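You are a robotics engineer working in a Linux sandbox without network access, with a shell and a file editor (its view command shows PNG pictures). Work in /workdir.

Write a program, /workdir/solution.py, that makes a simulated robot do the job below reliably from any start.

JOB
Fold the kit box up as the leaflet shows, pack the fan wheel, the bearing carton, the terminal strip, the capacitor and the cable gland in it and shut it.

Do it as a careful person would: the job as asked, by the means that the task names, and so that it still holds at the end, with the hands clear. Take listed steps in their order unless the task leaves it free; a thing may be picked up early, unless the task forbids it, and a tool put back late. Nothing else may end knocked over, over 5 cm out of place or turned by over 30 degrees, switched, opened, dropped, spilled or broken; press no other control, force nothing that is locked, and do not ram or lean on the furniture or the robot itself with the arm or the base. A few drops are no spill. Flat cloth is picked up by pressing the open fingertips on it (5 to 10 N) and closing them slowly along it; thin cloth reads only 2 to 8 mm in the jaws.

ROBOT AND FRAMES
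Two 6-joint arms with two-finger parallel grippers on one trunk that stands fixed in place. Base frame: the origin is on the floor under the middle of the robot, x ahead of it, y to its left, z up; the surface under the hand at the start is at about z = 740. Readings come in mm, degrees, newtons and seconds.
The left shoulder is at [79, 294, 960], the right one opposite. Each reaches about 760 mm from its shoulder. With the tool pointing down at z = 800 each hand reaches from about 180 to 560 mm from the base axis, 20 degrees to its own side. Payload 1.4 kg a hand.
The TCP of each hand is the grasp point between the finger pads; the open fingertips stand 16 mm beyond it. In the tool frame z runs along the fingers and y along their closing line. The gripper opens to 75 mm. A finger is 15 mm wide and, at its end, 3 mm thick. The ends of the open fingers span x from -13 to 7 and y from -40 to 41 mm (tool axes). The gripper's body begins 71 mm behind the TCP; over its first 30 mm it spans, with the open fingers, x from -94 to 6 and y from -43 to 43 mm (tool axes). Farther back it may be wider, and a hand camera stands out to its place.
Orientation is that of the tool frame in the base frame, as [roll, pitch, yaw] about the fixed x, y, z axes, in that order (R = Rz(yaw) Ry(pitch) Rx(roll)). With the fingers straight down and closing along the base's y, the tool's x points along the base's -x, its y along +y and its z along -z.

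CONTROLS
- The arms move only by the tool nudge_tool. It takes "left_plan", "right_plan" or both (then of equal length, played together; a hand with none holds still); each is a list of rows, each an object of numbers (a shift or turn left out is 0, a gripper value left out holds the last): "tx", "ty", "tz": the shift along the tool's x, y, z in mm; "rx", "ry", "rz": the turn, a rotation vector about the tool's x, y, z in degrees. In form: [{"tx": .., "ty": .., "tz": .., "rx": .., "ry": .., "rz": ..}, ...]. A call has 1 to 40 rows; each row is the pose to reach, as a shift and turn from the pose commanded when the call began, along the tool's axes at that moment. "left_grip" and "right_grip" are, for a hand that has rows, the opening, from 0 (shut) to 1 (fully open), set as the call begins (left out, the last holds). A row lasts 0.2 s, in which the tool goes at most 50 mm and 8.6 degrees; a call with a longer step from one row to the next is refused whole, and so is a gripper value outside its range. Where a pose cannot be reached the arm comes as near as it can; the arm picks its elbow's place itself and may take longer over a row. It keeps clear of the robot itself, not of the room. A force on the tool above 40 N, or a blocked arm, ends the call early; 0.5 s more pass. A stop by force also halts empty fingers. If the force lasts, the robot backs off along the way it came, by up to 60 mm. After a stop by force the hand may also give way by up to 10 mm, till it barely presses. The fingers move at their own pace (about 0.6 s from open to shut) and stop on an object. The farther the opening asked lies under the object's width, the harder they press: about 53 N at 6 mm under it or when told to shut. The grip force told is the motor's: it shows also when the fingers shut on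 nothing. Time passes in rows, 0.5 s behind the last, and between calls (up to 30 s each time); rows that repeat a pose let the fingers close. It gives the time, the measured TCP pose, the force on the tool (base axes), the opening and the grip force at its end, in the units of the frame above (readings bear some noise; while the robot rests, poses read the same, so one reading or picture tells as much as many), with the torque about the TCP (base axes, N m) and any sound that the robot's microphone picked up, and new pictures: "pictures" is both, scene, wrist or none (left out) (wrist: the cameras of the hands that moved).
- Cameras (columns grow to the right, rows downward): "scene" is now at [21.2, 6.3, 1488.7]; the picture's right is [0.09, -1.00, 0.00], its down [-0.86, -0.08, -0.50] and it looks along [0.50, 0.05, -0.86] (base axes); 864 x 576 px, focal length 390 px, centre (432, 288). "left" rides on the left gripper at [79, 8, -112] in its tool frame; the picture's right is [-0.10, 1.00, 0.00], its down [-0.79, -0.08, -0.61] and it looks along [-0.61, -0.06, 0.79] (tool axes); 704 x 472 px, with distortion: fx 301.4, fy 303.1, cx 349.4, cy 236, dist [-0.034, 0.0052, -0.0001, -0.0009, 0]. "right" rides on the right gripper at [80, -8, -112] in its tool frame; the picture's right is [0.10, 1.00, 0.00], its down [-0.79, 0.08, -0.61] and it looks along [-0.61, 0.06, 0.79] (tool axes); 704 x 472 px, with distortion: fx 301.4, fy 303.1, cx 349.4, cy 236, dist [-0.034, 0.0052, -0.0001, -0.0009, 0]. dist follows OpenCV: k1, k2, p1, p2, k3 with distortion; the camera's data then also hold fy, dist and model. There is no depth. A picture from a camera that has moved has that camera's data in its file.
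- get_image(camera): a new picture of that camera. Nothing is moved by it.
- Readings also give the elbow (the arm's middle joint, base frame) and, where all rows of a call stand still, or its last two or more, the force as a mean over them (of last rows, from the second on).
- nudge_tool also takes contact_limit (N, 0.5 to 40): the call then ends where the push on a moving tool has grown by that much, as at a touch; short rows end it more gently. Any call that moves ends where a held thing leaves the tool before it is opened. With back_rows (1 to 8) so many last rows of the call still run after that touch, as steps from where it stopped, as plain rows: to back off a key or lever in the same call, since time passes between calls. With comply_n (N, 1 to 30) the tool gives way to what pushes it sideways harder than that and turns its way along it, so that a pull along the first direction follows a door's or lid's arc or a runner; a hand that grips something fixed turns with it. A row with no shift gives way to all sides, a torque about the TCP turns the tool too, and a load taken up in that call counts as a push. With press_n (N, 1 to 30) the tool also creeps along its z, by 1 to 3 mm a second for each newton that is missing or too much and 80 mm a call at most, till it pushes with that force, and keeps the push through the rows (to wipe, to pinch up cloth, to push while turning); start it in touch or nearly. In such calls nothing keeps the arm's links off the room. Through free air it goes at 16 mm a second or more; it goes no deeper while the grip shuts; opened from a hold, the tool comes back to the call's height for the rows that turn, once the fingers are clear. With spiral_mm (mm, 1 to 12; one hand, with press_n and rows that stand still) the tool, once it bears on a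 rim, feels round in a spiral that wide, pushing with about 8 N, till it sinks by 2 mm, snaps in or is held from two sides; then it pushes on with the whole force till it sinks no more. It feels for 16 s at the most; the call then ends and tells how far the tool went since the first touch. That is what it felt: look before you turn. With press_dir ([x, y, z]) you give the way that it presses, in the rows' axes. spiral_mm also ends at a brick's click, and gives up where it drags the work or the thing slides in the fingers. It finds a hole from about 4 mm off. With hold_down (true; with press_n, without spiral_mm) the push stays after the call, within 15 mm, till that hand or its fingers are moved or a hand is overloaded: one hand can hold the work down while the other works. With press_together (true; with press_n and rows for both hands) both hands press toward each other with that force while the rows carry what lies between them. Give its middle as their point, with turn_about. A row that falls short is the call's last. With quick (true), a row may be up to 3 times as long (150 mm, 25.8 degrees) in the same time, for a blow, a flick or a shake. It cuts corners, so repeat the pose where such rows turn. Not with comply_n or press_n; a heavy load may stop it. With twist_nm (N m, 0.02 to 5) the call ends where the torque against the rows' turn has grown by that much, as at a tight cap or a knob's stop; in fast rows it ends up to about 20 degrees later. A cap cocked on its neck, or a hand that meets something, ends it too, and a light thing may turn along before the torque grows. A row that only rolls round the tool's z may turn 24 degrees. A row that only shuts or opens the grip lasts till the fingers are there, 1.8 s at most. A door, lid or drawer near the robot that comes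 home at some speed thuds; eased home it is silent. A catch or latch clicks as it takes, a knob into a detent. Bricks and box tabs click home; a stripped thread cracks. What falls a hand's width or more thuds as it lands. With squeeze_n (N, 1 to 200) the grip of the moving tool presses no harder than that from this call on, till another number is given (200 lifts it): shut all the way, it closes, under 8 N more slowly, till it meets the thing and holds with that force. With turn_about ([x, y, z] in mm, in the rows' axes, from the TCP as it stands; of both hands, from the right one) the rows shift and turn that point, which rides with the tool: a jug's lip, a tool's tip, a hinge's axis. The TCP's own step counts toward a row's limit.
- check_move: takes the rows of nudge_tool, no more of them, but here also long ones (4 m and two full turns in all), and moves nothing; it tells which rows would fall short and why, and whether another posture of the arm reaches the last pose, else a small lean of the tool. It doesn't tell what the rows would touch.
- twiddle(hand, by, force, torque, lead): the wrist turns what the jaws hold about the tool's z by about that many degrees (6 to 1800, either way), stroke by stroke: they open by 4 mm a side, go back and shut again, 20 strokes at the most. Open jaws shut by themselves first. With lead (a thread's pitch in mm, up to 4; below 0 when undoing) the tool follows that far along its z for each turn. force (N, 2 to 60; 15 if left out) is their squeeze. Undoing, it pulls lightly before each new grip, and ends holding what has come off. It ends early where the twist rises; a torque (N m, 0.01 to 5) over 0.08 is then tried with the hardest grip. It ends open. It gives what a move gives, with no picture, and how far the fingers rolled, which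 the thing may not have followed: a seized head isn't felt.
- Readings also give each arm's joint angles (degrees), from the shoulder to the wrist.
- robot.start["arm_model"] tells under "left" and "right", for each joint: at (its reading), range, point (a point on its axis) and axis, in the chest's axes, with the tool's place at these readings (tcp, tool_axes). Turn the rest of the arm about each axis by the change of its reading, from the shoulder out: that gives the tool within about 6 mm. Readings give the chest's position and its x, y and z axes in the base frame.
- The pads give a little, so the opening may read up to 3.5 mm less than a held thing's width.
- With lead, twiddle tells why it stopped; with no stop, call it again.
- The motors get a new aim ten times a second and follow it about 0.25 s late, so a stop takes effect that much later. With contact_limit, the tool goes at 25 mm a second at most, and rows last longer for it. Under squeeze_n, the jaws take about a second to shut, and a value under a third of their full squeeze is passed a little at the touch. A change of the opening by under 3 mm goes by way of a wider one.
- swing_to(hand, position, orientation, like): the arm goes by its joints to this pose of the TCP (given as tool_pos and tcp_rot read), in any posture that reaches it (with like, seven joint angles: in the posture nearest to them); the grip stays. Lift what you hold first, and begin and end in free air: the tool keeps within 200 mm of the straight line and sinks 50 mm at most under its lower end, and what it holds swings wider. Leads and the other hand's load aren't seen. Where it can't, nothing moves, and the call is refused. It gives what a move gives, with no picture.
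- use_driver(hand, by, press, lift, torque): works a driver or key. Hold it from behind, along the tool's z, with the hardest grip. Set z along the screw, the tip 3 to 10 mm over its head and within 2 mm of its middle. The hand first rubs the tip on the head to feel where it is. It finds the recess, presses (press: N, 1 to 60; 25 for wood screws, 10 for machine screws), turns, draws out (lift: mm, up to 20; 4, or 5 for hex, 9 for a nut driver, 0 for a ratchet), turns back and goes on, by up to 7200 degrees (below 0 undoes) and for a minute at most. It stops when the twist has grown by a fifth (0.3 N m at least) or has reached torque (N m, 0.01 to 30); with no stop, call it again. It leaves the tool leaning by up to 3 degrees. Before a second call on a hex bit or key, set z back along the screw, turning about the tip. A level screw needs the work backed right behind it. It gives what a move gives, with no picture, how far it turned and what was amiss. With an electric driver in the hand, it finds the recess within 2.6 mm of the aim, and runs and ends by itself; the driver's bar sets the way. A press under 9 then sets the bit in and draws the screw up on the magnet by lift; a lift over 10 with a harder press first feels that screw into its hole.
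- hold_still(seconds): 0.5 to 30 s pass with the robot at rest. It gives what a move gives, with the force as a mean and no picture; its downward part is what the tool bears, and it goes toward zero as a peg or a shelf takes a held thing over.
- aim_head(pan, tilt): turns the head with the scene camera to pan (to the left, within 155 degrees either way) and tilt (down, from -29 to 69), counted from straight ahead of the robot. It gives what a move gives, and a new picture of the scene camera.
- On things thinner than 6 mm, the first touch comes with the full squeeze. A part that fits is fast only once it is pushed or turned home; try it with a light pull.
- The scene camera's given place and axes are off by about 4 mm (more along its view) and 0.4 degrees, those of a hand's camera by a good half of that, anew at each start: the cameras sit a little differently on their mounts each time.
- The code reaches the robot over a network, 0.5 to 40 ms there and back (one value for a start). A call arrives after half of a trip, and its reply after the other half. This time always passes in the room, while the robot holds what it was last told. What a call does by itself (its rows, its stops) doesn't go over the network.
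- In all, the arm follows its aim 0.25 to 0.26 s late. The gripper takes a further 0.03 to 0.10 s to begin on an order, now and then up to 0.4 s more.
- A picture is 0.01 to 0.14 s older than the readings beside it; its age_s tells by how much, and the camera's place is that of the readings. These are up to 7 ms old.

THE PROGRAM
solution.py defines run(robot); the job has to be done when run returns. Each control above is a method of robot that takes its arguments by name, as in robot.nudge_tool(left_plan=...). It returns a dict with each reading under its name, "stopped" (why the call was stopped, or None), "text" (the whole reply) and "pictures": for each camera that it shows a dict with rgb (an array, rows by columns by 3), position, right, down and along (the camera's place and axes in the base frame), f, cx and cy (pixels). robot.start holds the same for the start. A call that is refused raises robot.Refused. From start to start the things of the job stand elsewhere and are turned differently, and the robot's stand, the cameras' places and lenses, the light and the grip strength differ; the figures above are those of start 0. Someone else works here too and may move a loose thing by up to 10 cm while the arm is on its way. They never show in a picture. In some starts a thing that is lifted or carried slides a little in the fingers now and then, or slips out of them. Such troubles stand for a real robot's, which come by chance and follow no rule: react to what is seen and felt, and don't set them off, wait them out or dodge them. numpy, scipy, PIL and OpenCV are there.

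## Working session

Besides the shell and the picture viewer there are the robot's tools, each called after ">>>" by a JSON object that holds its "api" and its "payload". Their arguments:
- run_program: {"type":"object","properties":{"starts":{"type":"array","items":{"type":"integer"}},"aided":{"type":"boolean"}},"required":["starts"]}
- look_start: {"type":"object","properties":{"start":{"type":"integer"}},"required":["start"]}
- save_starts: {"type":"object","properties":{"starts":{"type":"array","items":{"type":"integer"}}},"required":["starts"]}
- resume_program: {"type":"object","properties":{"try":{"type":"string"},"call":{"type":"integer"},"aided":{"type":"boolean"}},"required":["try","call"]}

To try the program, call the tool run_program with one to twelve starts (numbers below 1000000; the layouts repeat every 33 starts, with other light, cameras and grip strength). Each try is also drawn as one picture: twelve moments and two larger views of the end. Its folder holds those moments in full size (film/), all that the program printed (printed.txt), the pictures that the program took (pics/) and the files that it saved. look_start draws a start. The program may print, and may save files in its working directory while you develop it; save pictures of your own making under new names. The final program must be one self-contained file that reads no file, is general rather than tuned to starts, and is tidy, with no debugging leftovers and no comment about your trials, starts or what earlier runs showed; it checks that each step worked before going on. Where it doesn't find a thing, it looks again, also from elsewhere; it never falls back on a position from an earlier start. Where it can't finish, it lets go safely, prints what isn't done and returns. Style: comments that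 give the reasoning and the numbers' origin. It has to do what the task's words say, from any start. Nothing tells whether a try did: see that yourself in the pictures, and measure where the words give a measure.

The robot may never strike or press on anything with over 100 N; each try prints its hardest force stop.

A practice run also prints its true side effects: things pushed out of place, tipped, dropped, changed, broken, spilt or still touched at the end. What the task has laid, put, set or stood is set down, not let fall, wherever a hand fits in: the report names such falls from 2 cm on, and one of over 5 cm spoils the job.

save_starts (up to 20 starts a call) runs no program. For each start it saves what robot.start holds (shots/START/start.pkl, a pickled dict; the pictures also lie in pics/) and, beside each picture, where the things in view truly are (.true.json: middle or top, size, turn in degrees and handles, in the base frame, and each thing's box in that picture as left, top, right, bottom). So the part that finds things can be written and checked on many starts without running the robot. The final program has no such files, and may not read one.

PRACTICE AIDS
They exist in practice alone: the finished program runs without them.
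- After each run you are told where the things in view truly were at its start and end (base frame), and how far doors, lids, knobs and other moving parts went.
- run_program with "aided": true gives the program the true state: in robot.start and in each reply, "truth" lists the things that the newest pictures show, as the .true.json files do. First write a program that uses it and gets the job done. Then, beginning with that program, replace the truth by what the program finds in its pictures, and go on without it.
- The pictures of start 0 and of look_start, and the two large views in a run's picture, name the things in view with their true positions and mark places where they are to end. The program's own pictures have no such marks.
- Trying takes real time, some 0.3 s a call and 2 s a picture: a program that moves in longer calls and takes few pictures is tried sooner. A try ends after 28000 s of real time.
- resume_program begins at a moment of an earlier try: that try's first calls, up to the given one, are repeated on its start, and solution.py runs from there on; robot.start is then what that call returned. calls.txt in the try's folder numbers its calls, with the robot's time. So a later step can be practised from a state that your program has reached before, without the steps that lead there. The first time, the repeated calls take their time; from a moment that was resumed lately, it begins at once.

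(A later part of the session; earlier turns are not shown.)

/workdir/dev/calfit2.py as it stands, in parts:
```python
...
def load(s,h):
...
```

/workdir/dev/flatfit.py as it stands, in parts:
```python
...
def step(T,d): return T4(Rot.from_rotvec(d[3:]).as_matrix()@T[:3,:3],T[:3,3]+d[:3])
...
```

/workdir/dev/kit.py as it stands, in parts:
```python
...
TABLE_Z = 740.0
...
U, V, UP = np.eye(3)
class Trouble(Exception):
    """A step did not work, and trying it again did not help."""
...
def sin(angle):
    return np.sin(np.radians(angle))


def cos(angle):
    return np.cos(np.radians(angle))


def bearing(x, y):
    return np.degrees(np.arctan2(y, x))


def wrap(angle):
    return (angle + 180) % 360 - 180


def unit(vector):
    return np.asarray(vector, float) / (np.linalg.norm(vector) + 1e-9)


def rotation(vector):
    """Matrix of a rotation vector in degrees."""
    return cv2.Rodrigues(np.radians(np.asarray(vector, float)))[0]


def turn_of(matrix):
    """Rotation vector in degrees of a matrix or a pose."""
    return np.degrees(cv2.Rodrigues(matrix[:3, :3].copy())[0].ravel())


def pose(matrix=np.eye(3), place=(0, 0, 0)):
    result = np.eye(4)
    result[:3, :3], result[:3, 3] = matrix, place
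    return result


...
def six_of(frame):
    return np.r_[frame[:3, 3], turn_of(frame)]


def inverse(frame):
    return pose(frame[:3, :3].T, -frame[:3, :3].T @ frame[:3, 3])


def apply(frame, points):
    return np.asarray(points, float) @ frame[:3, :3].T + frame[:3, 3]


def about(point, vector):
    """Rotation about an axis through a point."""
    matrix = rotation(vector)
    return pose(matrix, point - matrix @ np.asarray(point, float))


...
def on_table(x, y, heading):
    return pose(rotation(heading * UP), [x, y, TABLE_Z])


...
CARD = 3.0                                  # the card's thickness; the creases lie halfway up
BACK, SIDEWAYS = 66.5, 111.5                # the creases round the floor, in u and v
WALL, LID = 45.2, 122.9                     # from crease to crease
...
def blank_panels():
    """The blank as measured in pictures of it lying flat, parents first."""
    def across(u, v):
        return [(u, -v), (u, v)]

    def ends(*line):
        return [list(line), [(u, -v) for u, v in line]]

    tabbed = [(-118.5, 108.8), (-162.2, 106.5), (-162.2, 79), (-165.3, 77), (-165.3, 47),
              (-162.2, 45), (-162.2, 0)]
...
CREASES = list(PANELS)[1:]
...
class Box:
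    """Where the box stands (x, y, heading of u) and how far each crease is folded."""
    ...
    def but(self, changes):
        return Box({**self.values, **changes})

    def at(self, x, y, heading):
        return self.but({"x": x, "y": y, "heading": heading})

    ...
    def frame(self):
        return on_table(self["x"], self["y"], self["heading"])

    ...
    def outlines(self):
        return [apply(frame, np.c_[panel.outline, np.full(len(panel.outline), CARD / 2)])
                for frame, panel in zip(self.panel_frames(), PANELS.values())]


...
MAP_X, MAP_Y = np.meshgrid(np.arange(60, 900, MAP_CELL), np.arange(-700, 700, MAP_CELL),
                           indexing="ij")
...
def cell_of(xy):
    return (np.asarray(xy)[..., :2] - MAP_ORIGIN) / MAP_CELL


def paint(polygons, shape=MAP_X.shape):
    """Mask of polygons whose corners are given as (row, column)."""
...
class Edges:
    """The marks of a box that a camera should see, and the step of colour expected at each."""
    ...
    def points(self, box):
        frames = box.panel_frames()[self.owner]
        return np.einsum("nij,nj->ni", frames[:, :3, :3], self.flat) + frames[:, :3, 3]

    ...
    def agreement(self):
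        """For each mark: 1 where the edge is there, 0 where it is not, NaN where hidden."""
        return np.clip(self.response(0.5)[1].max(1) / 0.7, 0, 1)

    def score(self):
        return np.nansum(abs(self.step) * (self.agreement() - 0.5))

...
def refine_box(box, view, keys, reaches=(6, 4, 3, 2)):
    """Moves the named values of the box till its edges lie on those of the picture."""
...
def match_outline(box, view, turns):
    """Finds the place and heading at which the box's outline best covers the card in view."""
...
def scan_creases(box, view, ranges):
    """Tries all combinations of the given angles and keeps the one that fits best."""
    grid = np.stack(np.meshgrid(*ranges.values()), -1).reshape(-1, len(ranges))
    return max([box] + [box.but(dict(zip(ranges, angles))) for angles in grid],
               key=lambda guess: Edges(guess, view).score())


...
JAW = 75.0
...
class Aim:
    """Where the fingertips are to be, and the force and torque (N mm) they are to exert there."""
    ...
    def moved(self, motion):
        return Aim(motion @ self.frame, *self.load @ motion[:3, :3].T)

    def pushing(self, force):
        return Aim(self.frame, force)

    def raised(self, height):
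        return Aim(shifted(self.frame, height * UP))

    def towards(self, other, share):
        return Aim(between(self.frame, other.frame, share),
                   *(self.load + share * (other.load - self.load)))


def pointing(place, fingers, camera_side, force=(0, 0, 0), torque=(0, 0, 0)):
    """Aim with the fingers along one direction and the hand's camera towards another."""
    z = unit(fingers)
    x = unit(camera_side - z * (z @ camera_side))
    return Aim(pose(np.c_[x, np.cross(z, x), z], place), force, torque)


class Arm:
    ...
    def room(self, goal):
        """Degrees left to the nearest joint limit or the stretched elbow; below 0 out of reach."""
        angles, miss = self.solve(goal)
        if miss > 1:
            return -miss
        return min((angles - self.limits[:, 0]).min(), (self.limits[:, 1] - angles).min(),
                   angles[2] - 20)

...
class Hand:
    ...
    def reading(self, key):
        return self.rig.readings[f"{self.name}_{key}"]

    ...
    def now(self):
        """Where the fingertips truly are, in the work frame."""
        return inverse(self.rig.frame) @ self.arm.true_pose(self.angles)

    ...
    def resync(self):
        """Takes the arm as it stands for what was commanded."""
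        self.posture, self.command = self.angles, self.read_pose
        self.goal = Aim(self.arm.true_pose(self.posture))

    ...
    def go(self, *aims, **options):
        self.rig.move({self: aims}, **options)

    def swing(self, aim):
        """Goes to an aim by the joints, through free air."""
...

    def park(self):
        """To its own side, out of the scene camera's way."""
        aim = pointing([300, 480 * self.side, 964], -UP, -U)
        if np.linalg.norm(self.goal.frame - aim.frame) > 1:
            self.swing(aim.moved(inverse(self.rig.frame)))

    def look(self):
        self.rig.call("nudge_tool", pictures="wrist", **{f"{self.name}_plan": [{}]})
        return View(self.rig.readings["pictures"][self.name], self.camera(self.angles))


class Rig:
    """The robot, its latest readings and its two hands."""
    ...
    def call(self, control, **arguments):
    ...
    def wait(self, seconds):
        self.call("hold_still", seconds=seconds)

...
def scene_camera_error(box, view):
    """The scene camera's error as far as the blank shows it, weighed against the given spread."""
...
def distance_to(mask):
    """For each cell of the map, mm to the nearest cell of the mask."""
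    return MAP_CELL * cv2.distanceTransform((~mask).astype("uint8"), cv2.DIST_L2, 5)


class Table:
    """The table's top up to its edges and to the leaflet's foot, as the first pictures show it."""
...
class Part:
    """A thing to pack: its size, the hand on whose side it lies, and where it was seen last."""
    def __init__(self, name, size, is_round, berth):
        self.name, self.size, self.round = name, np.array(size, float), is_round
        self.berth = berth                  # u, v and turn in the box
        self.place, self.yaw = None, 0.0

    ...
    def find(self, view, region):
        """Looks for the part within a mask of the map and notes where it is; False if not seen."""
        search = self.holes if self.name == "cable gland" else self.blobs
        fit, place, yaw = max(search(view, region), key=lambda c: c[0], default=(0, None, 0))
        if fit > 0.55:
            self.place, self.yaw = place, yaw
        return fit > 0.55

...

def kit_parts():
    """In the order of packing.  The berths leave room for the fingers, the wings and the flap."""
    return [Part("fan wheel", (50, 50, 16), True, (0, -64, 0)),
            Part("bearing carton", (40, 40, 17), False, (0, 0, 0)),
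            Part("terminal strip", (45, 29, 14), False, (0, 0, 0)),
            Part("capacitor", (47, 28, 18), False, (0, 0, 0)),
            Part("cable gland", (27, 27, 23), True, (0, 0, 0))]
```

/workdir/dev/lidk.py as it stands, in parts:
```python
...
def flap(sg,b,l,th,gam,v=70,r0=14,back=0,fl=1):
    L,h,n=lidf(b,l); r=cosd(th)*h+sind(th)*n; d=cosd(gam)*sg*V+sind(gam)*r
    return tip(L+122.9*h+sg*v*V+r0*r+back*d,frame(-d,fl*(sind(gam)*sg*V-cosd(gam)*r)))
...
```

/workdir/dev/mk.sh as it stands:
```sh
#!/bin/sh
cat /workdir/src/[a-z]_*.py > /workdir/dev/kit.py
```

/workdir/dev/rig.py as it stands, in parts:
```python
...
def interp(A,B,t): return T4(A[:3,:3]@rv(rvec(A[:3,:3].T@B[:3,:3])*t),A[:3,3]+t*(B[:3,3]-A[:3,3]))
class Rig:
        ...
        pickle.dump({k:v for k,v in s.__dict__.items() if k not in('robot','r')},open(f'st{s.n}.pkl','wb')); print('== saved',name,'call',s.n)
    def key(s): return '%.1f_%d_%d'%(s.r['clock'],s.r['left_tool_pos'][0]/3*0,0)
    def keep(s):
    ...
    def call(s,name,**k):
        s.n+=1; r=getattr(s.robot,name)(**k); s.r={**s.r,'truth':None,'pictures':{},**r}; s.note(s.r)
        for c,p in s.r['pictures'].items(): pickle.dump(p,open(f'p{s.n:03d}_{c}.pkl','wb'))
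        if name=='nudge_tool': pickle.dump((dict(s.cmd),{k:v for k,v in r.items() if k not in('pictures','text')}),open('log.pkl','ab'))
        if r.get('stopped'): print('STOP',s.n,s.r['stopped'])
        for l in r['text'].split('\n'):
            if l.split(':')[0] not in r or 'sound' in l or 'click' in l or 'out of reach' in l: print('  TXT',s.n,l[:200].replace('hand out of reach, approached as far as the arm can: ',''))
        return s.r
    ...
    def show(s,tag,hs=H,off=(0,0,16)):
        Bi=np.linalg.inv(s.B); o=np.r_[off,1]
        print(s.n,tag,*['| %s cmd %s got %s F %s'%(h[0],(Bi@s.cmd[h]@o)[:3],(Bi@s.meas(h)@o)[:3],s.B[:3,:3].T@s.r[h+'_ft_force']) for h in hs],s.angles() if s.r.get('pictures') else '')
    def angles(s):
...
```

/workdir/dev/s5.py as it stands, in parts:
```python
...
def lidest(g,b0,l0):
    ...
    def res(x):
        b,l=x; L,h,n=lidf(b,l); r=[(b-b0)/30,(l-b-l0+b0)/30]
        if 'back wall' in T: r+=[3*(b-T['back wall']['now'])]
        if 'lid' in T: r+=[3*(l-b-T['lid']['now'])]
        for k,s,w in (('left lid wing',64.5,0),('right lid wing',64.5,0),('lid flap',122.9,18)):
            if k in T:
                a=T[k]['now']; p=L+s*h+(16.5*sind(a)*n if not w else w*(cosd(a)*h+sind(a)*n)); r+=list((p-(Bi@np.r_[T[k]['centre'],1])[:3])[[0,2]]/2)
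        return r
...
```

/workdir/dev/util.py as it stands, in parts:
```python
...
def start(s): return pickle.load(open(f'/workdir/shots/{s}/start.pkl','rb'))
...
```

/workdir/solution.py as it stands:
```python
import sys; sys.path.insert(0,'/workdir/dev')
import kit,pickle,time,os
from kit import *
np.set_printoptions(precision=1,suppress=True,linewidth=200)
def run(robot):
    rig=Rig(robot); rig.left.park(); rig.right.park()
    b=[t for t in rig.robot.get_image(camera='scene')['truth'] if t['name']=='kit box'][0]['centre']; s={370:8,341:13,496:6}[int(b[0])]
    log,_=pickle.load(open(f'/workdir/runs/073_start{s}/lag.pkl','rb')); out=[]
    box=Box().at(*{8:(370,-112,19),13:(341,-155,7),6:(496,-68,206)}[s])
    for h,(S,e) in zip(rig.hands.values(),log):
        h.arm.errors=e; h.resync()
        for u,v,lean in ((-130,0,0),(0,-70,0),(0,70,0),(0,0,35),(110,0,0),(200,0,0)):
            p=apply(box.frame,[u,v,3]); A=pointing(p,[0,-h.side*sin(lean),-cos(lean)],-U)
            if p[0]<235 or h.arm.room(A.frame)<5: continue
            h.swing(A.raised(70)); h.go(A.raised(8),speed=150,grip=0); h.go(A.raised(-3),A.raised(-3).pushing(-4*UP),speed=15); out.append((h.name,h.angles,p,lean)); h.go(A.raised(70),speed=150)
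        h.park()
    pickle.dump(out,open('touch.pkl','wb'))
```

```bash
cd /workdir; python - <<'E'
s=open('src/f_parts.py').read()
a=s.index("def kit_parts")
s=s[:a]+'''def kit_parts():
    """In the order of packing.  The berths leave room for the fingers, the wings and the flap."""
    return [Part("fan wheel", (50, 50, 16), True, (2, -64)),
            Part("bearing carton", (40, 40, 17), False, (-14, -6)),
            Part("terminal strip", (45, 29, 14), False, (-19, 52)),
            Part("capacitor", (47, 28, 18), False, (29, 48)),
            Part("cable gland", (27, 27, 23), True, (35, -8))]

'''
s=s.replace("self.berth = berth                  # u, v and turn in the box","self.berth = berth                  # u and v in the box, where it lies along v")
open('src/f_parts.py','w').write(s)
s=open('src/d_arm.py').read()
s=s.replace('''    def park(self):''','''    def reach(self, aim, height, **options):
        """Swings to a height above an aim and comes straight down to it."""
        self.swing(aim.at_height(height))
        self.go(aim.pushing((0, 0, 0)), speed=150, **options)

    def rise(self, height=95):
        """Takes the load off and goes straight up."""
        self.go(Aim(self.aim.frame), speed=60, push=8)
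        self.go(self.aim.at_height(height), speed=150)

    def towards_shoulder(self, place):
        """The level direction from a point of the work frame to the arm's shoulder."""
        shoulder = apply(inverse(self.rig.frame), self.arm.points[0])
        return unit(np.r_[shoulder[:2] - place[:2], 0])

    @property
    def outward(self):
        """The axis of the work frame that points most nearly to this hand's own side."""
        own = self.side * self.rig.frame[1, :3]
        return np.round(own / abs(own).max() * 0.5001)

    def park(self):''').replace('''    def towards(self, other''','''    def at_height(self, height):
        return self.raised(height - self.frame[2, 3])

    def towards(self, other''')
open('src/d_arm.py','w').write(s)
E
cat > src/g_folds.py <<'E'
# ---------------------------------------------------------------------------------- folding
# All aims are in the box frame.  A crease springs back to about half the angle that it was bent
# to (0.6 of it from 140 degrees on), so each is bent far beyond where it is to stay, and held
# there for some seconds.  The forces include 2 N for the friction in the joints.

class Across:
    """Aims in the upright plane across a crease, with the fingers closing in that plane.

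    `out` is the distance outward from the crease.  With a `lean` above 0 the fingers point
    outward, and so the hand lies inward.
    """

    def __init__(self, hand, point, outward):
        self.hand, self.point, self.outward = hand, np.r_[point[:2], 0.0], np.array(outward, float)
        along = np.cross(self.outward, UP)
        self.camera_side = along * np.sign(along @ hand.towards_shoulder(self.point))

    def closing(self, lean):
        return self.outward * cos(lean) + UP * sin(lean)

    def aim(self, out, z, lean=0, push=(0, 0), jaw=0, bearer=1):
        """Puts the outer finger there (the inner one for a jaw below 0), pushing outward and up.

        `bearer` tells where the push acts: 1 at this finger, -1 at the other, 0 between them.
        """
        half = self.closing(lean) * jaw / 2
        force = push[0] * self.outward + push[1] * UP
        return pointing(self.point + out * self.outward + z * UP - half,
                        self.outward * sin(lean) - UP * cos(lean), self.camera_side,
                        force, np.cross(bearer * half, force))

    def under(self, angle, radius, lean, force):
        """Pushes square on the underside of a panel that stands at an angle."""
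        return self.aim(radius * cos(angle) + CARD * sin(angle),
                        CARD / 2 + radius * sin(angle) - CARD * cos(angle), lean,
                        (-force * sin(angle), force * cos(angle)))

    @property
    def lean(self):
        fingers = self.hand.now[:3, 2]
        return bearing(-fingers[2], fingers @ self.outward)

    @property
    def outer_finger(self):
        """How far out the outer fingertip is."""
        tip = self.hand.now[:3, 3] + self.closing(self.lean) * self.hand.jaw / 2
        return (tip - self.point) @ self.outward


def hold_down(hand, place, force, jaw, lean=28):
    """Presses the fingertips on flat card, leaning to the hand's own side to leave the other room."""
    aim = pointing([*place, CARD], -hand.outward * sin(lean) - UP * cos(lean), hand.outward)
    hand.reach(aim.raised(9), 90, grip=jaw)
    hand.go(aim.pushing(-2 * UP), aim.pushing(force), speed=25)


def slide_box(hand, route):
    """Slides the empty box along a route of poses under two fingertips pressed on its floor.

    The fingers grip card better (0.65) than the card grips the table (0.42).
    """
    moves = [inverse(route[0].frame) @ box.frame for box in route]
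    halfway = moves[len(moves) // 2]
    facing = hand.towards_shoulder(halfway[:3, 3]) @ halfway[:3, :3]
    press, aims = 14, []
    for move, following in zip(moves, moves[1:] + moves[-1:]):
        side, place = move[:3, :3] @ facing, move[:3, 3] + CARD * UP
        # Leaning about the line of the fingertips keeps both down and lengthens the reach.
        lean = 18 * side @ hand.towards_shoulder(place)
        drag = (following - moves[max(len(aims) - 1, 0)])[:3, 3]
        drag = 0.42 * press * drag / max(np.linalg.norm(drag), 8)
        aims.append(pointing(place, -side * sin(lean) - UP * cos(lean), side, drag - press * UP))
    hand.reach(aims[0].raised(9), 90, grip=60)
    hand.go(aims[0].pushing(-2 * UP), aims[0].pushing(-press * UP), speed=25)
    hand.go(*aims, speed=70, turn=6)
    hand.go(Aim(hand.now), push=8)
    hand.rise()


def start_side(plane):
    """Gives a flat side wall its first bend, so that a fingertip gets under it.

    One finger presses the floor down while the other catches the wall's cut edge; squeezing and
    rolling the hand about the pressing finger then lifts that edge.
    """
    hand, tilt = plane.hand, 0

    def press(out, lean, force, bearer, inward, jaw=JAW):
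        return plane.aim(out, CARD, lean + tilt, (-inward, -force), -jaw, bearer)

    hand.go(plane.aim(52, 12, -7, jaw=JAW), speed=150, grip=JAW)
    hand.go(plane.aim(52, 0, -7, (0, -2), JAW), plane.aim(44, 0, -7, (-4, -2), JAW), speed=15)
    # The edge as it is felt is surer than as it was seen.
    plane.point += plane.outward * np.clip(plane.outer_finger - 42.2, -6, 6)
    inner = plane.outer_finger - JAW
    hand.go(press(inner, -2, 6, -0.2, 4), press(inner, -2, 25, 0, 4), speed=25, push=4)
    tilt = plane.lean + 2
    hand.go(press(inner, -2, 25, 0.5, 6), grip=0, squeeze=8)
    hand.go(press(inner, -2, 25, 0.6, 6), press(inner, -2, 25, 1, 6), press(inner, 1, 25, 1, 6),
            turn=2, grip=0, squeeze=17)
    hand.go(press(inner, 19, 25, 1, 5, 71), turn=2, grip=0, squeeze=22)
    caught = plane.outer_finger > 20
    hand.rig.wait(2)
    hand.go(press(inner, 19, 4, 1, 0, 71), push=8, grip=JAW, squeeze=200)
    hand.go(plane.aim(15, 35, 10), plane.aim(50, 35, -10), speed=120, turn=8)
    return caught


def fold_side(hand, angle):
    """Folds up the side wall on this hand's side, which now stands at `angle`."""
    plane = Across(hand, SIDEWAYS * hand.outward, hand.outward)
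    hand.swing(plane.aim(14, 80))
    hold_down(hand.other, (15, -70 * hand.side), 3 * hand.outward - 20 * UP, 52)
    for _ in range(4):
        if angle < 8 and not start_side(plane):
            continue
        hand.go(plane.aim(60, 55 if angle > 8 else 35, -10), plane.aim(56, 12, -27),
                speed=100, turn=8, grip=0)
        hand.go(plane.aim(52, 1, -27, (0, -1.5)), speed=15)
        hand.go(plane.aim(43, 1, -27, (-3, -1)), plane.aim(42, 1, -27, (-6.5, -1)),
                plane.aim(38, 12, -27, (-7, 2)), plane.under(50, 34, -25, 5.5), speed=30)
        if plane.outer_finger > 12:             # else the finger has slipped over the wall
            break
        hand.go(plane.aim(20, 45, -10), plane.aim(52, 45, -10), speed=100)
        angle = 0
    else:
        raise Trouble("the side wall's edge slips off the finger")
    hand.go(*(plane.under(a, radius, -15, force) for a, radius, force in (
        (75, 31, 5), (90, 31, 5), (105, 31, 5.5), (120, 28, 6), (135, 26, 7.5), (153, 26, 13))))
    hand.rig.wait(10)
    hand.go(plane.under(120, 31, -15, 3), plane.under(100, 31, -15, 1), plane.aim(25, 35, -15),
            plane.aim(25, 90, -5), speed=80)
    hand.other.rise()


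def straighten_side(hand, angle):
    """Pushes a side wall that has sagged outward a little past upright."""
    plane = Across(hand, SIDEWAYS * hand.outward, hand.outward)
    hand.reach(plane.aim(22 + 45 * cos(angle), 32, -10), 90, grip=0)
    hand.go(plane.aim(6, 32, -10, (-0.5, 0)), plane.aim(0, 32, -10, (-1.5, 0)), speed=80)
    hand.rig.wait(2)
    hand.go(plane.aim(30, 32, -10), plane.aim(30, 90, -10), speed=120)


def fold_ear(hand, end):
    """Sweeps an ear (`end`: -1 front, 1 back) round its upright crease with the shut fingers."""
    def normal(angle):
        return np.array([-end * sin(angle), -hand.side * cos(angle), 0])

    def aim(angle, force=0, radius=33):
        turned = max(angle, 0)
        place = (np.array([end * 63.2, hand.side * SIDEWAYS, 14]) + radius * normal(angle - 90)
                 - normal(angle) * (6.5 if end > 0 else 4.5))
        # The fingers turn with the ear as far as the wrist allows.
        camera_side = normal(45 + 0.7 * turned if end > 0 else turned + 90)
        home = hand.towards_shoulder(place)
        off = bearing(home @ camera_side, np.cross(home, camera_side)[2])
        camera_side = rotation(np.clip(off, -108, 108) * UP) @ home
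        # Leaning back lets the tip push, and not the wedge above it on the ear's top edge.
        lean = np.interp(turned, [0, 70], [15, 4] if end > 0 else [27, 13])
        return pointing(place, normal(turned) * sin(lean) - UP * cos(lean), camera_side,
                        force * normal(angle))

    top = 137 if end > 0 else 146               # where the fingers meet the side wall
    hand.reach(aim(-35, radius=40), 85, grip=0)
    hand.go(*(aim(a, np.interp(a, [-15, 10], [0, 1.6])) for a in np.linspace(-30, top, 15)),
            speed=60, turn=8)
    hand.rig.wait(5)
    hand.go(*(aim(a, np.interp(a, [100, top], [0, 1.6])) for a in np.linspace(top, 70, 7)[1:]),
            aim(70).at_height(90), speed=100, turn=8)


def tip_over_wall(holder, end):
    """Gives the front (`end` -1) or back wall (1) its first bend.

    These are too long to be pinched up.  One hand holds the wall flat on the table, and the other
    takes the tray by a side wall and tips it up over that crease.
    """
    hand, top = holder.other, 45
    near = V * np.sign(hand.towards_shoulder(np.zeros(3))[1])
    grasp = np.array([-25.0 * end, 0, 20])
    plane = Across(hand, grasp + SIDEWAYS * near, near)
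    plane.camera_side = hand.outward

    def pinch(z=20):
        return plane.aim(1, z).moved(about(grasp, -32 * end * V))

    def tipped(angle, force):
        aim = pinch().moved(about([end * BACK, 0, CARD / 2], end * angle * V))
        return aim.pushing(force * np.array([end * sin(angle + 12), 0, cos(angle + 12)]))

    hand.swing(pinch(95))
    hand.go(pinch(), speed=120, grip=35)
    hold_down(holder, (83 * end, -15 * near[1]), -23 * UP, 0, lean=35)
    hand.go(pinch(), grip=0, squeeze=200)
    hand.go(tipped(5, 2), *(tipped(a, 4) for a in np.linspace(15, top, 5)), speed=80)
    hand.rig.wait(3)
    hand.go(*(tipped(a, 2) for a in np.linspace(top, 0.6 * top, 3)), speed=80)
    holder.go(Aim(holder.aim.frame), push=8)
    holder.go(holder.aim.moved(pose(place=50 * holder.outward + 100 * UP)), speed=150)
    hand.go(*(tipped(a, 0) for a in np.linspace(0.5 * top, 0, 4)), speed=80)
    hand.go(pinch(), grip=30)
    hand.go(pinch(100), speed=150)


def roll_front(hand):
    """Lifts the front wall, rolls it over the ears and pinches it till its tabs are in the slots."""
    plane, jaw = Across(hand, (-BACK, 0), -U), 48

    def rolling(angle, radius=33, force=9):
        """The inner finger on the inner wall, which is `angle` on from the upright front wall."""
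        middle, last = 88 + angle / 2, 88 + angle
        out = WALL * cos(88) + 6.9 * cos(middle) + radius * cos(last) + 1.5 * sin(last)
        z = 1.5 + WALL * sin(88) + 6.9 * sin(middle) + radius * sin(last) - 1.5 * cos(last)
        push = last + min(0, 0.3 * (60 - angle))
        return plane.aim(out + 3 * max(0, cos(angle)), z, 0,
                         (-force * sin(push), force * cos(push)), -jaw)

    hand.swing(plane.aim(110, 90, -12))
    hold_down(hand.other, (40, 0), [-2, 0, -23], 12, lean=32)
    hand.go(plane.aim(110, 22, -12), speed=150, grip=0)
    hand.go(plane.aim(92, 24, -12, (-2, 0)), plane.aim(82, 40, -12, (-5, 2)),
            plane.aim(63, 62, -8, (-5, 1)), plane.aim(37, 79, 0, (-4.5, 0)))
    # The outer finger now keeps the front wall upright, and the inner one rolls the rest over.
    hand.go(plane.aim(13, 81, 0, (-4.5, -1), -jaw), rolling(15, force=5), rolling(25, force=8),
            grip=jaw)
    hand.go(rolling(45), rolling(65), rolling(90), rolling(110), rolling(128, 36),
            plane.aim(-27, 18, 0, (4, -8), -jaw), plane.aim(-25, 11, 0, (6, -8), -jaw))
    hand.go(plane.aim(-4, 11, 0, (0, -2)), speed=60, grip=0, squeeze=200)
    hand.rig.wait(1)
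    locked = hand.jaw < 11.5                    # 8.7 mm with the tabs in, 14.6 with them short
    hand.go(plane.aim(-4, 12), grip=35)
    hand.other.rise()
    hand.other.park()
    hand.go(plane.aim(-3.5, 75), speed=120)
    if not locked:
        raise Trouble("the front wall's tabs are not in their slots")
    # A press on top seats the tabs.
    hand.go(plane.aim(-3.5, 58), grip=0, speed=80)
    hand.go(plane.aim(-3.5, 48, 0, (0, -2)), plane.aim(-3.5, 48, 0, (0, -13)), speed=25)
    hand.rise()

E
cat > src/j_job.py <<'E'
# ---------------------------------------------------------------------------------- the job

POSE = ["x", "y", "heading"]
CARRY, OVER_WALL = 33, 60                   # a part's foot just clears the others, or the wall


class Job:
    """What is known of the box and the parts, and the steps of the work with their checks."""

    def __init__(self, robot):
        self.rig, self.parts = Rig(robot), kit_parts()
        self.left, self.right = self.rig.left, self.rig.right
        self.box = self.table = self.view = None

    # ------------------------------------------------------------------------------ looking

    def look(self):
        for hand in self.rig.hands.values():
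            hand.park()
        self.view = self.rig.look()

    def observe(self, expected=None, *scans):
        """Brings the box up to date: its place, then the creases named in each scan."""
        self.look()
        box, view = self.box.but(expected or {}), self.view
        guesses = []
        for guess in (box, match_outline(box, view, np.arange(-24, 25, 4))):
            guess = refine_box(guess, view, POSE)
            for ranges in scans:
                guess = scan_creases(guess, view, ranges)
            guesses.append(refine_box(guess, view, POSE + [c for c in CREASES if guess[c] > 3],
                                      (4, 3, 2, 2)))
        self.box = max(guesses, key=lambda guess: Edges(guess, view).score())
        self.rig.frame = self.box.frame

    def find_blank(self):
        for pan, tilt in ((0, 58), (0, 50), (-12, 64), (12, 58)):
            self.rig.call("aim_head", pan=pan, tilt=tilt)
            self.rig.camera_error = np.eye(4)
            self.look()
            box = match_outline(Box().at(400, 0, 0), self.view, np.arange(-180, 180, 4))
            self.box = refine_box(box, self.view, POSE)
            if np.nanmean(Edges(self.box, self.view).agreement()) > 0.6:
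                self.rig.camera_error = scene_camera_error(self.box, self.view)
                self.observe()
                self.table = Table(self.view, self.box)
                return
        raise Trouble("the blank is not to be seen")

    def calibrate(self, hand):
        """Calibrates on the blank, and again if somebody has moved it meanwhile."""
        for _ in range(3):
            before, agreed = self.box, True
            try:
                calibrate(hand, before)
            except Trouble:
                agreed = False
            self.observe()
            if agreed and abs(six_of(inverse(before.frame) @ self.box.frame)).max() < 1.5:
                return
        raise Trouble(f"the {hand.name} arm cannot be calibrated")

    # ------------------------------------------------------------------------------ trying

    def let_go(self):
        """Takes the load off, opens the fingers and lifts the hands clear of the box."""
        top = max(outline[:, 2].max() for outline in self.box.outlines()) - TABLE_Z
        for hand in self.rig.hands.values():
            hand.resync()
            height = hand.goal.frame[2, 3] - TABLE_Z
            if height < 200:
                # Backing out along the fingers frees them from whatever they straddle.
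                back = hand.aim.moved(pose(place=-45 * hand.aim.frame[:3, 2]))
                for aim, grip in ((hand.aim, min(hand.jaw + 14, JAW)), (back, None),
                                  (back.raised(np.clip(top + 20 - height, 40, 90)), None)):
                    try:
                        hand.go(aim, speed=100, grip=grip, squeeze=200)
                    except Trouble:
                        pass

    def achieve(self, what, done, action, review, tries=3):
        """Does an action and reviews the result till it is done."""
        for _ in range(tries):
            if done():
                return
            try:
                action()
            except Trouble as trouble:
                print(f"{what}: {trouble}; looking again")
                self.let_go()
            review()
        if not done():
            raise Trouble(f"{what} did not work")

    # ------------------------------------------------------------------------------ moving the box

    def clear_of_leaflet(self, box):
        spare = self.table.spare(np.concatenate(box.outlines()))
        return box.but({"x": box["x"] + min(spare - 10, 0)})

    def stand(self, x, y, heading):
        """The box at about that place, drawn back or aside as far as the leaflet demands."""
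        options = [self.clear_of_leaflet(self.box.at(x, y + aside, heading + turn))
                   for aside in (0, -25, 25, -50) for turn in (0, -8, 8)]
        return min(options, key=lambda box: x - box["x"] + 0.3 * abs(box["y"] - y)
                   + 0.8 * abs(box["heading"] - heading))

    def route(self, start, goal):
        """Poses from one to the other.  A half turn takes the lid by the right, where there is room."""
        turn = wrap(goal["heading"] - start["heading"])
        turn += 360 * (turn < -150)
        x, y = (np.linspace(start[key], goal[key], 13) for key in "xy")
        boxes = [start.at(*values) for values in zip(x, y, start["heading"] + np.linspace(0, turn, 13))]
        return [start] + [self.clear_of_leaflet(box) for box in boxes[1:]]

    def move_box(self, x, y, heading):
        goal, expected = self.stand(x, y, heading), {}

        def there():
            off = six_of(inverse(goal.frame) @ self.box.frame)
            return np.hypot(*off[:2]) < 16 and abs(wrap(goal["heading"] - self.box["heading"])) < 6

        def slide():
            route = self.route(self.box, goal)
            route = [box for box in route if abs(box["heading"] - route[0]["heading"]) <= 105]
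            hand = self.left if route[0]["y"] + route[-1]["y"] > 0 else self.right
            expected.update({key: route[-1][key] for key in POSE})
            slide_box(hand, route)

        self.achieve("moving the box", there, slide, lambda: self.observe(expected), tries=5)

    # ------------------------------------------------------------------------------ the parts

    def locate(self, part):
        """Finds a part with the scene camera, or else with a hand's camera over each side."""
        self.look()
        if part.find(self.view, self.table.wide):
            return
        for y in (330, -330, 130, -130):
            hand = self.left if y > 0 else self.right
            for x in (300, 420):
                aim = pointing([x, y, TABLE_Z + 190], [0.2, 0, -1], -U)
                hand.swing(aim.moved(inverse(self.rig.frame)))
                hand.go(hand.aim, grip=JAW)
                if part.find(hand.look(), self.table.wide):
                    return
            hand.park()
        raise Trouble(f"the {part.name} is not to be seen")

    @staticmethod
    def grasp(place, facing, lean, floor=0):
        """Aim in the base frame, the fingertips 5 mm above what the part stands on."""
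        side = np.array([cos(facing), sin(facing), 0])
        tip = np.r_[place[:2], TABLE_Z + floor + 5 + 7 * sin(lean)] - 6 * sin(lean) * side
        return pointing(tip, -side * sin(lean) - UP * cos(lean), side)

    def choose_grasp(self, part, crosswise):
        """The hand, facing and lean with which the part is taken most easily."""
        options = []
        others = [other for other in self.parts if other is not part and other.place is not None]
        for hand in self.rig.hands.values():
            home = bearing(*(hand.arm.points[0][:2] - part.place))
            square = crosswise or part.size[0] == part.size[1]
            for facing in part.yaw + np.arange(0, 360, 30 if part.round else 90 if square else 180):
                if abs(wrap(facing - home)) > 108:
                    continue
                fingers = apply(on_table(*part.place, facing), [[x, y * (part.size[1] / 2 + 20), 0]
                                                                for x in (-18, 7) for y in (-1, 1)])
                gap = min([np.linalg.norm(fingers[:, :2] - other.place, axis=1).min() - other.radius
                           for other in others] + [10])
                for lean in (0, 10, 20, 28, 35, 42):    # beyond that the camera meets the table
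                    aim = self.grasp(part.place, facing, lean)
                    if min(hand.arm.room(aim.raised(z).frame) for z in (0, 45)) > 2:
                        cost = lean + 0.1 * abs(wrap(facing - home)) - 3 * gap
                        cost += 25 * (abs(sin(facing - part.yaw)) > 0.7 and part.size[0] > part.size[1])
                        options.append((cost - 0.2 * hand.side * part.place[1], hand, facing, lean))
                        break
        if not options:
            raise Trouble(f"the {part.name} is out of reach")
        return min(options, key=lambda option: option[0])[1:]

    def take(self, part, crosswise):
        """Grips the part, after a look from just above in case it has been moved."""
        self.rig.frame = np.eye(4)
        hand, facing, lean = self.choose_grasp(part, crosswise)
        for _ in range(3):
            aim, place, yaw = self.grasp(part.place, facing, lean), part.place, part.yaw
            hand.swing(aim.moved(pose(place=-40 * aim.frame[:3, 2])).raised(70 - lean))
            hand.go(aim.moved(pose(place=-40 * aim.frame[:3, 2])).raised(30), speed=150, grip=JAW,
                    squeeze=200)
            if not part.find(hand.look(), np.hypot(MAP_X - place[0], MAP_Y - place[1]) < 130):
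                raise Trouble(f"the {part.name} is not where it was")
            twist = (part.yaw - yaw + 45) % 90 - 45
            if np.linalg.norm(part.place - place) < 14 and abs(twist) < 20:
                break
            hand.rise(TABLE_Z + 110)
            previous, (hand, facing, lean) = hand, self.choose_grasp(part, crosswise)
            if previous is not hand:
                previous.park()
        else:
            raise Trouble(f"the {part.name} does not stay put")
        facing += twist
        width = part.size[0 if abs(sin(facing - part.yaw)) > 0.7 else 1]
        aim = self.grasp(part.place, facing, lean)
        hand.go(aim.raised(32), speed=120, grip=min(width + 28, JAW))
        hand.go(aim, speed=60)
        hand.go(aim, grip=0, squeeze=30)
        if not 0.6 * width < hand.jaw < 1.45 * width:
            raise Trouble(f"the {part.name} is not in the fingers")
        return hand, facing, lean

    def set_down(self, hand, aim, opening):
        """Lowers the part till it bears on something, lets go and lifts the hand."""
        hand.go(aim.raised(10), speed=80)
        hand.go(aim.raised(-1).pushing(-2.5 * UP), speed=20)
        if hand.jaw < 8:
            raise Trouble("the part has slipped out")
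        hand.go(Aim(hand.now), grip=min(hand.jaw + opening, JAW), squeeze=200)
        hand.go(hand.aim.raised(75), speed=120)

    def working_area(self):
        """The map's cells that the box and the hands will sweep while it is folded."""
        flat, turned = self.stand(*SIDES_AT), self.stand(*FRONT_AT)
        boxes = self.route(self.box, flat) + self.route(flat, turned)
        area = paint([cell_of(outline) for box in boxes for outline in box.outlines()]) > 0
        return area | (np.hypot(MAP_X - flat["x"], MAP_Y - flat["y"]) < 190)

    def set_aside(self, part, room):
        """Moves a part that is in the way, or that only a leaning hand reaches, to a free spot."""
        def settled():
            cell = tuple(np.round(cell_of(part.place)).astype(int))
            return room[cell] > part.radius + 18 and self.choose_grasp(part, True)[2] == 0

        def move():
            hand = self.choose_grasp(part, True)[0]
            shoulder = hand.arm.points[0]
            span = np.hypot(MAP_X - shoulder[0], MAP_Y - shoulder[1])
            # Each need that a cell falls short of counts against it, the table's edge above all.
            want = (4 * np.maximum(part.radius + 32 - room, 0) + 4 * np.maximum(span - 425, 0)
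                    + 20 * np.maximum(part.radius + 15 - distance_to(~self.table.top), 0)
                    + 4 * np.maximum(250 - MAP_X, 0)
                    + 0.1 * np.hypot(MAP_X - part.place[0], MAP_Y - part.place[1]))
            for other in self.parts:
                if other is not part:
                    gap = np.hypot(MAP_X - other.place[0], MAP_Y - other.place[1]) - other.radius
                    want += 5 * np.maximum(part.radius + 40 - gap, 0)
            spot = np.array([MAP_X.flat[want.argmin()], MAP_Y.flat[want.argmin()]])
            hand, _, lean = self.take(part, True)
            aim = self.grasp(spot, bearing(*(shoulder[:2] - spot)), lean)
            hand.go(hand.aim.raised(CARRY), aim.raised(CARRY), speed=130, turn=8)
            self.set_down(hand, aim, 22)

        self.achieve(f"setting the {part.name} aside", settled, move, lambda: self.locate(part), 4)

    def make_room(self):
        for part in self.parts:
            self.locate(part) if not part.find(self.view, self.table.wide) else None
        room = distance_to(self.working_area())
        # The outer ones first, which frees their places for the others.
        for part in sorted(self.parts, key=lambda part: -abs(part.place[1])):
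            self.set_aside(part, room)
        self.observe()

    # ------------------------------------------------------------------------------ the folds

    def side(self, hand):
        name = f"{hand.name} side"
        self.achieve(f"folding the {name}", lambda: self.box[name] > 72,
                     lambda: fold_side(hand, self.box[name]),
                     lambda: self.observe({name: 88}, {name: np.arange(0, 125, 6)}))

    def ear(self, hand, end):
        name = f"{hand.name} {'back' if end > 0 else 'front'} ear"
        self.achieve(f"folding the {name}", lambda: self.box[name] > 68, lambda: fold_ear(hand, end),
                     lambda: self.observe({name: 84}, {name: np.arange(-20, 125, 6)}))

    def upright(self, hand):
        name = f"{hand.name} side"
        self.achieve(f"straightening the {name}", lambda: self.box[name] > 83,
                     lambda: straighten_side(hand, self.box[name]),
                     lambda: self.observe({}, {name: np.arange(60, 110, 4)}))

    def first_bend(self, holder, end, name, least):
        self.achieve(f"bending the {name}", lambda: self.box[name] > least,
                     lambda: tip_over_wall(holder, end),
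                     lambda: self.observe({name: 18}, {name: np.arange(0, 50, 3)}))

    def front(self):
        rolled = {"front wall": 90, "wall top": 90, "inner wall": 90}
        self.achieve("rolling the front wall", lambda: self.box["inner wall"] > 75,
                     lambda: roll_front(self.left), lambda: self.observe(rolled))

    def steps(self):
        """The work in the leaflet's order."""
        left, right = self.left, self.right
        return [
            ("find the blank", self.find_blank),
            ("calibrate the left arm", self.calibrate, left),
            ("calibrate the right arm", self.calibrate, right),
            ("make room", self.make_room),
            ("lay the blank straight", self.move_box, *SIDES_AT),
            ("fold up the left side", self.side, left),
            ("fold up the right side", self.side, right),
            ("fold in the left front ear", self.ear, left, -1),
            ("fold in the right front ear", self.ear, right, -1),
            ("fold in the left back ear", self.ear, left, 1),
            ("fold in the right back ear", self.ear, right, 1),
            ("straighten the left side", self.upright, left),
            ("straighten the right side", self.upright, right),
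            ("turn the front wall to the left hand", self.move_box, *FRONT_AT),
            ("bend the front wall", self.first_bend, left, -1, "front wall", 12),
            ("roll the front wall over", self.front),
            ("bend the back wall", self.first_bend, right, 1, "back wall", 8),
        ]


# Where the box stands for each stage (x, y, heading), so that both hands reach what they fold.
SIDES_AT = (372, -15, 0)
FRONT_AT = (375, -15, -90)

E
cat > dev/harness.py <<'E'
"""dev harness: logging, truth comparison, resume"""
import sys,os,glob,pickle,time,traceback,warnings; sys.path.insert(0,'/workdir/dev'); warnings.filterwarnings('ignore')
import numpy as np, kit
from kit import *
np.set_printoptions(precision=1,suppress=True,linewidth=200)
AB={c:''.join(w[0] for w in c.split()) for c in CREASES}; TN={'left lid wing':'left wing','right lid wing':'right wing','lid flap':'flap'}
def fmt(b): return '(%.0f,%.0f,%.0f) '%(b['x'],b['y'],wrap(b['heading']))+' '.join('%s=%.0f'%(AB[c],b[c]) for c in CREASES if abs(b[c])>2)
def tru(T):
    o={}
    for t in T or []:
        n=t['name'][8:]
        if t['name']=='kit box': o.update(x=t['centre'][0],y=t['centre'][1],heading=t['yaw']+90)
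        elif 'now' in t: o[TN.get(n,n)]=t['now']
    return o
class Spy:
    def __init__(s,robot,n): s.r=robot; s.n=n; s.start=robot.start; s.Refused=robot.Refused; s.job=None; s.truth=None; s.film=False; s.log=open('log.txt','w',buffering=1)
    def __getattr__(s,k):
        def f(**a):
            if s.film and k=='nudge_tool': a['pictures']='both' if a.get('pictures') else 'scene'
            s.n+=1; r=getattr(s.r,k)(**a); j=s.job; line='%d %s'%(s.n,k[:5])
            for c,p in (r.get('pictures') or {}).items():
                pickle.dump(dict(p,truth=r.get('truth'),err=j.rig.camera_error,box=j.box and j.box.values),open(f'p{s.n:03d}_{c}.pkl','wb'))
                if c=='scene': s.truth=r.get('truth')
            if 'left_tool_pos' in r:
                j.rig.readings.update(r); fr=sys._getframe(1); names=[]
                while fr and len(names)<1:
                    if fr.f_code.co_name not in('call','move','go','swing','reach','rise','park','look','wait','<lambda>') : names.append('%s:%d'%(fr.f_code.co_name,fr.f_lineno))
                    fr=fr.f_back
                line+=' '+names[0]
                for h in j.rig.hands.values():
                    if h.name+'_plan' in a:
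                        n=h.now; line+=' |%s aim%s got%s rot%s F%s jaw%.1f'%(h.name[0],h.aim.frame[:3,3].round().astype(int),n[:3,3],turn_of(n@inverse(h.aim.frame)).round().astype(int),(-np.array(h.reading('ft_force'))@j.rig.frame[:3,:3]).round().astype(int),h.jaw)
                if s.film and r.get('truth'): line+=' '+' '.join('%s=%.0f'%(AB.get(k,k[0]),v) for k,v in tru(r['truth']).items() if abs(v)>2)
            extra=[l[:220] for l in r['text'].split('\n') if l.split(':')[0] not in r or 'sound' in l or 'out of reach' in l]
            if r.get('stopped'): extra.append('STOP '+r['stopped'])
            s.log.write(' '.join(line.split()+extra).replace('[ ','[')+'\n')
            return r
        return f
def run(robot,resume=None,stop=None,film=(),patch=None):
    """resume=(run,call) or {start-key:(run,call)}"""
    first=0
    if resume:
        first,job=pickle.load(open(glob.glob('/workdir/runs/%s*/job%d.pkl'%resume)[0],'rb')); spy=Spy(robot,resume[1]); job.rig.robot=spy; job.rig.readings.update(robot.start)
    else: spy=Spy(robot,0); job=Job(spy)
    spy.job=job; ob=Job.observe
    def observe(self,*a,**k):
        ob(self,*a,**k); T=tru(spy.truth); e=Edges(self.box,self.view).agreement()
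        spy.log.write('  OBS %s ag%.2f  ERR %s\n'%(fmt(self.box),np.nanmean(e),' '.join('%s%+.0f'%(AB.get(k,k[0]),wrap(self.box[k]-v) if k=='heading' else self.box[k]-v) for k,v in T.items() if k in POSE or abs(self.box[k]-v)>3.5)))
    Job.observe=observe
    if patch: patch(job)
    out=[]
    for i,(name,step,*args) in list(enumerate(job.steps()))[first:]:
        job.rig.robot=None; v=job.view; job.view=None; keep=job.rig.readings.pop('pictures',None); pickle.dump((i,job),open(f'job{spy.n}.pkl','wb')); job.rig.robot=spy; job.view=v
        if stop and stop in name: break
        if job.view is None and i: job.view=job.rig.look() 
        spy.film=any(f in name for f in film); n0=spy.n; t=time.time(); c=time.process_time(); spy.log.write('== %d %s\n'%(n0,name))
        try: step(*args)
        except Exception as e:
            print('FAILED',name,'@%d'%n0,'call',spy.n,repr(e) if isinstance(e,Trouble) else traceback.format_exc()[-700:]); break
        finally: spy.log.write('   took %d calls %.0fs cpu %.0fs\n'%(spy.n-n0,time.time()-t,time.process_time()-c))
    print('end',job.box and fmt(job.box))
E
cat > dev/go.sh <<'E'
#!/bin/sh
# go.sh "kwargs": writes the dev solution
sh /workdir/dev/mk.sh; python -m pyflakes /workdir/dev/kit.py 2>/dev/null
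printf "import sys; sys.path.insert(0,'/workdir/dev')\nimport harness\ndef run(robot): harness.run(robot,$1)\n" > /workdir/solution.py
E
sh dev/go.sh ""; python -c "import sys; sys.path.insert(0,'dev'); import harness"
```

```text
(no output)
```

>>> {"api": "run_program", "payload": {"starts": [2], "aided": true}}

```text
start 2: the program ran to its end; ended at 168 s after 116 calls; force stops 0; side effects: none; picture: runs/075_start2/film.png
truly, at the start (base frame, mm): kit box middle [417.0, -13.0, 741.0], turned -98.0 degrees; fan wheel middle [566.0, -423.0, 749.0], turned -169.0 degrees; kit box inside top [418.0, -13.0, 743.0], turned -98.0 degrees; bearing carton middle [265.0, 294.0, 748.0], turned 178.0 degrees; terminal strip middle [558.0, 206.0, 751.0], turned -131.0 degrees; capacitor middle [339.0, 214.0, 749.0], turned 88.0 degrees; cable gland middle [454.0, -399.0, 751.0], turned 80.0 degrees; kit box right front ear middle [307.0, -133.0, 741.0], turned to -0.0 degrees (shut 90.0, open 0.0); kit box left front ear middle [344.0, 132.0, 741.0], turned to -0.0 degrees (shut 90.0, open 0.0); kit box right side middle [398.0, -146.0, 741.0], turned to 0.0 degrees (shut 90.0, open 0.0); kit box front wall middle [328.0, -1.0, 741.0], turned to -0.0 degrees (shut 90.0, open 0.0); kit box wall top middle [303.0, 3.0, 741.0], turned to -0.0 degrees (shut 90.0, open 0.0); kit box inner wall middle [277.0, 6.0, 741.0], turned to -0.0 degrees (shut 90.0, open 0.0); kit box left side middle [435.0, 120.0, 741.0], turned to 0.0 degrees (shut 90.0, open 0.0); kit box right back ear middle [486.0, -158.0, 741.0], turned to 0.0 degrees (shut 90.0, open 0.0); kit box left back ear middle [523.0, 108.0, 741.0], turned to 0.0 degrees (shut 90.0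, open 0.0)
truly, at the end (base frame, mm): kit box middle [384.0, -23.0, 741.0], turned -95.0 degrees; fan wheel middle [566.0, -423.0, 749.0], turned -169.0 degrees; kit box inside top [386.0, -23.0, 743.0], turned -95.0 degrees; bearing carton middle [265.0, 294.0, 748.0], turned 178.0 degrees; terminal strip middle [474.0, 227.0, 751.0], turned 170.0 degrees; capacitor middle [339.0, 214.0, 749.0], turned 88.0 degrees; cable gland middle [454.0, -399.0, 751.0], turned 80.0 degrees; kit box right front ear middle [281.0, -148.0, 742.0], turned to 0.0 degrees (shut 90.0, open 0.0); kit box right side middle [373.0, -156.0, 742.0], turned to 0.3 degrees (shut 90.0, open 0.0); kit box left front ear middle [304.0, 119.0, 742.0], turned to 0.0 degrees (shut 90.0, open 0.0); kit box right back ear middle [461.0, -163.0, 742.0], turned to 0.3 degrees (shut 90.0, open 0.0); kit box left side middle [396.0, 111.0, 742.0], turned to 0.1 degrees (shut 90.0, open 0.0)
truly, parts that move: kit box right front ear turns from 90 (shut) to 0 (open) degrees: -0 at the start, -0 to -0 on the way, 0 at the end; kit box left front ear turns from 90 (shut) to 0 (open) degrees: -0 at the start, -0 to -0 on the way, 0 at the end; kit box right side turns from 90 (shut) to 0 (open) degrees: 0 at the start, 0 to 0.3 on the way, 0.3 at the end; kit box front wall turns from 90 (shut) to 0 (open) degrees: -0 at the start, -0 to 0.2 on the way, 0.1 at the end; kit box wall top turns from 90 (shut) to 0 (open) degrees: -0 at the start, -0 to -0 on the way, 0 at the end; kit box inner wall turns from 90 (shut) to 0 (open) degrees: -0 at the start, -0 to -0 on the way, -0 at the end; kit box left side turns from 90 (shut) to 0 (open) degrees: 0 at the start, 0 to 0.1 on the way, 0.1 at the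 end; kit box right back ear turns from 90 (shut) to 0 (open) degrees: 0 at the start, 0 to 0.3 on the way, 0.3 at the end
FAILED lay the blank straight @71 call 116 Trouble('moving the box did not work')
end (390,-12,-5)
```

```bash
cd /workdir; grep -E "^==|OBS|took|STOP|reach" runs/075_start2/log.txt | cut -c1-200 | tail -60
```

```text
== 0 find the blank
  OBS (422,-2,-8)  ag0.98  ERR x+5 y+11 h+0
   took 5 calls 13s cpu 2s
== 5 calibrate the left arm
  OBS (422,-2,-8)  ag0.98  ERR x+5 y+11 h+0
   took 26 calls 72s cpu 9s
== 31 calibrate the right arm
  OBS (422,-2,-8)  ag0.98  ERR x+5 y+11 h+0
   took 26 calls 71s cpu 9s
== 57 make room
  OBS (422,-2,-8)  ag0.98  ERR x+5 y+11 h+0
   took 14 calls 44s cpu 10s
== 71 lay the blank straight
  OBS (390,-12,-5)  ag0.98  ERR x+6 y+10 h+0
  OBS (390,-12,-5)  ag0.98  ERR x+6 y+10 h+0
  OBS (390,-12,-5)  ag0.98  ERR x+6 y+10 h+0
  OBS (390,-12,-5)  ag0.98  ERR x+6 y+11 h+0
  OBS (390,-12,-5)  ag0.98  ERR x+6 y+11 h+0
   took 45 calls 101s cpu 3s
```

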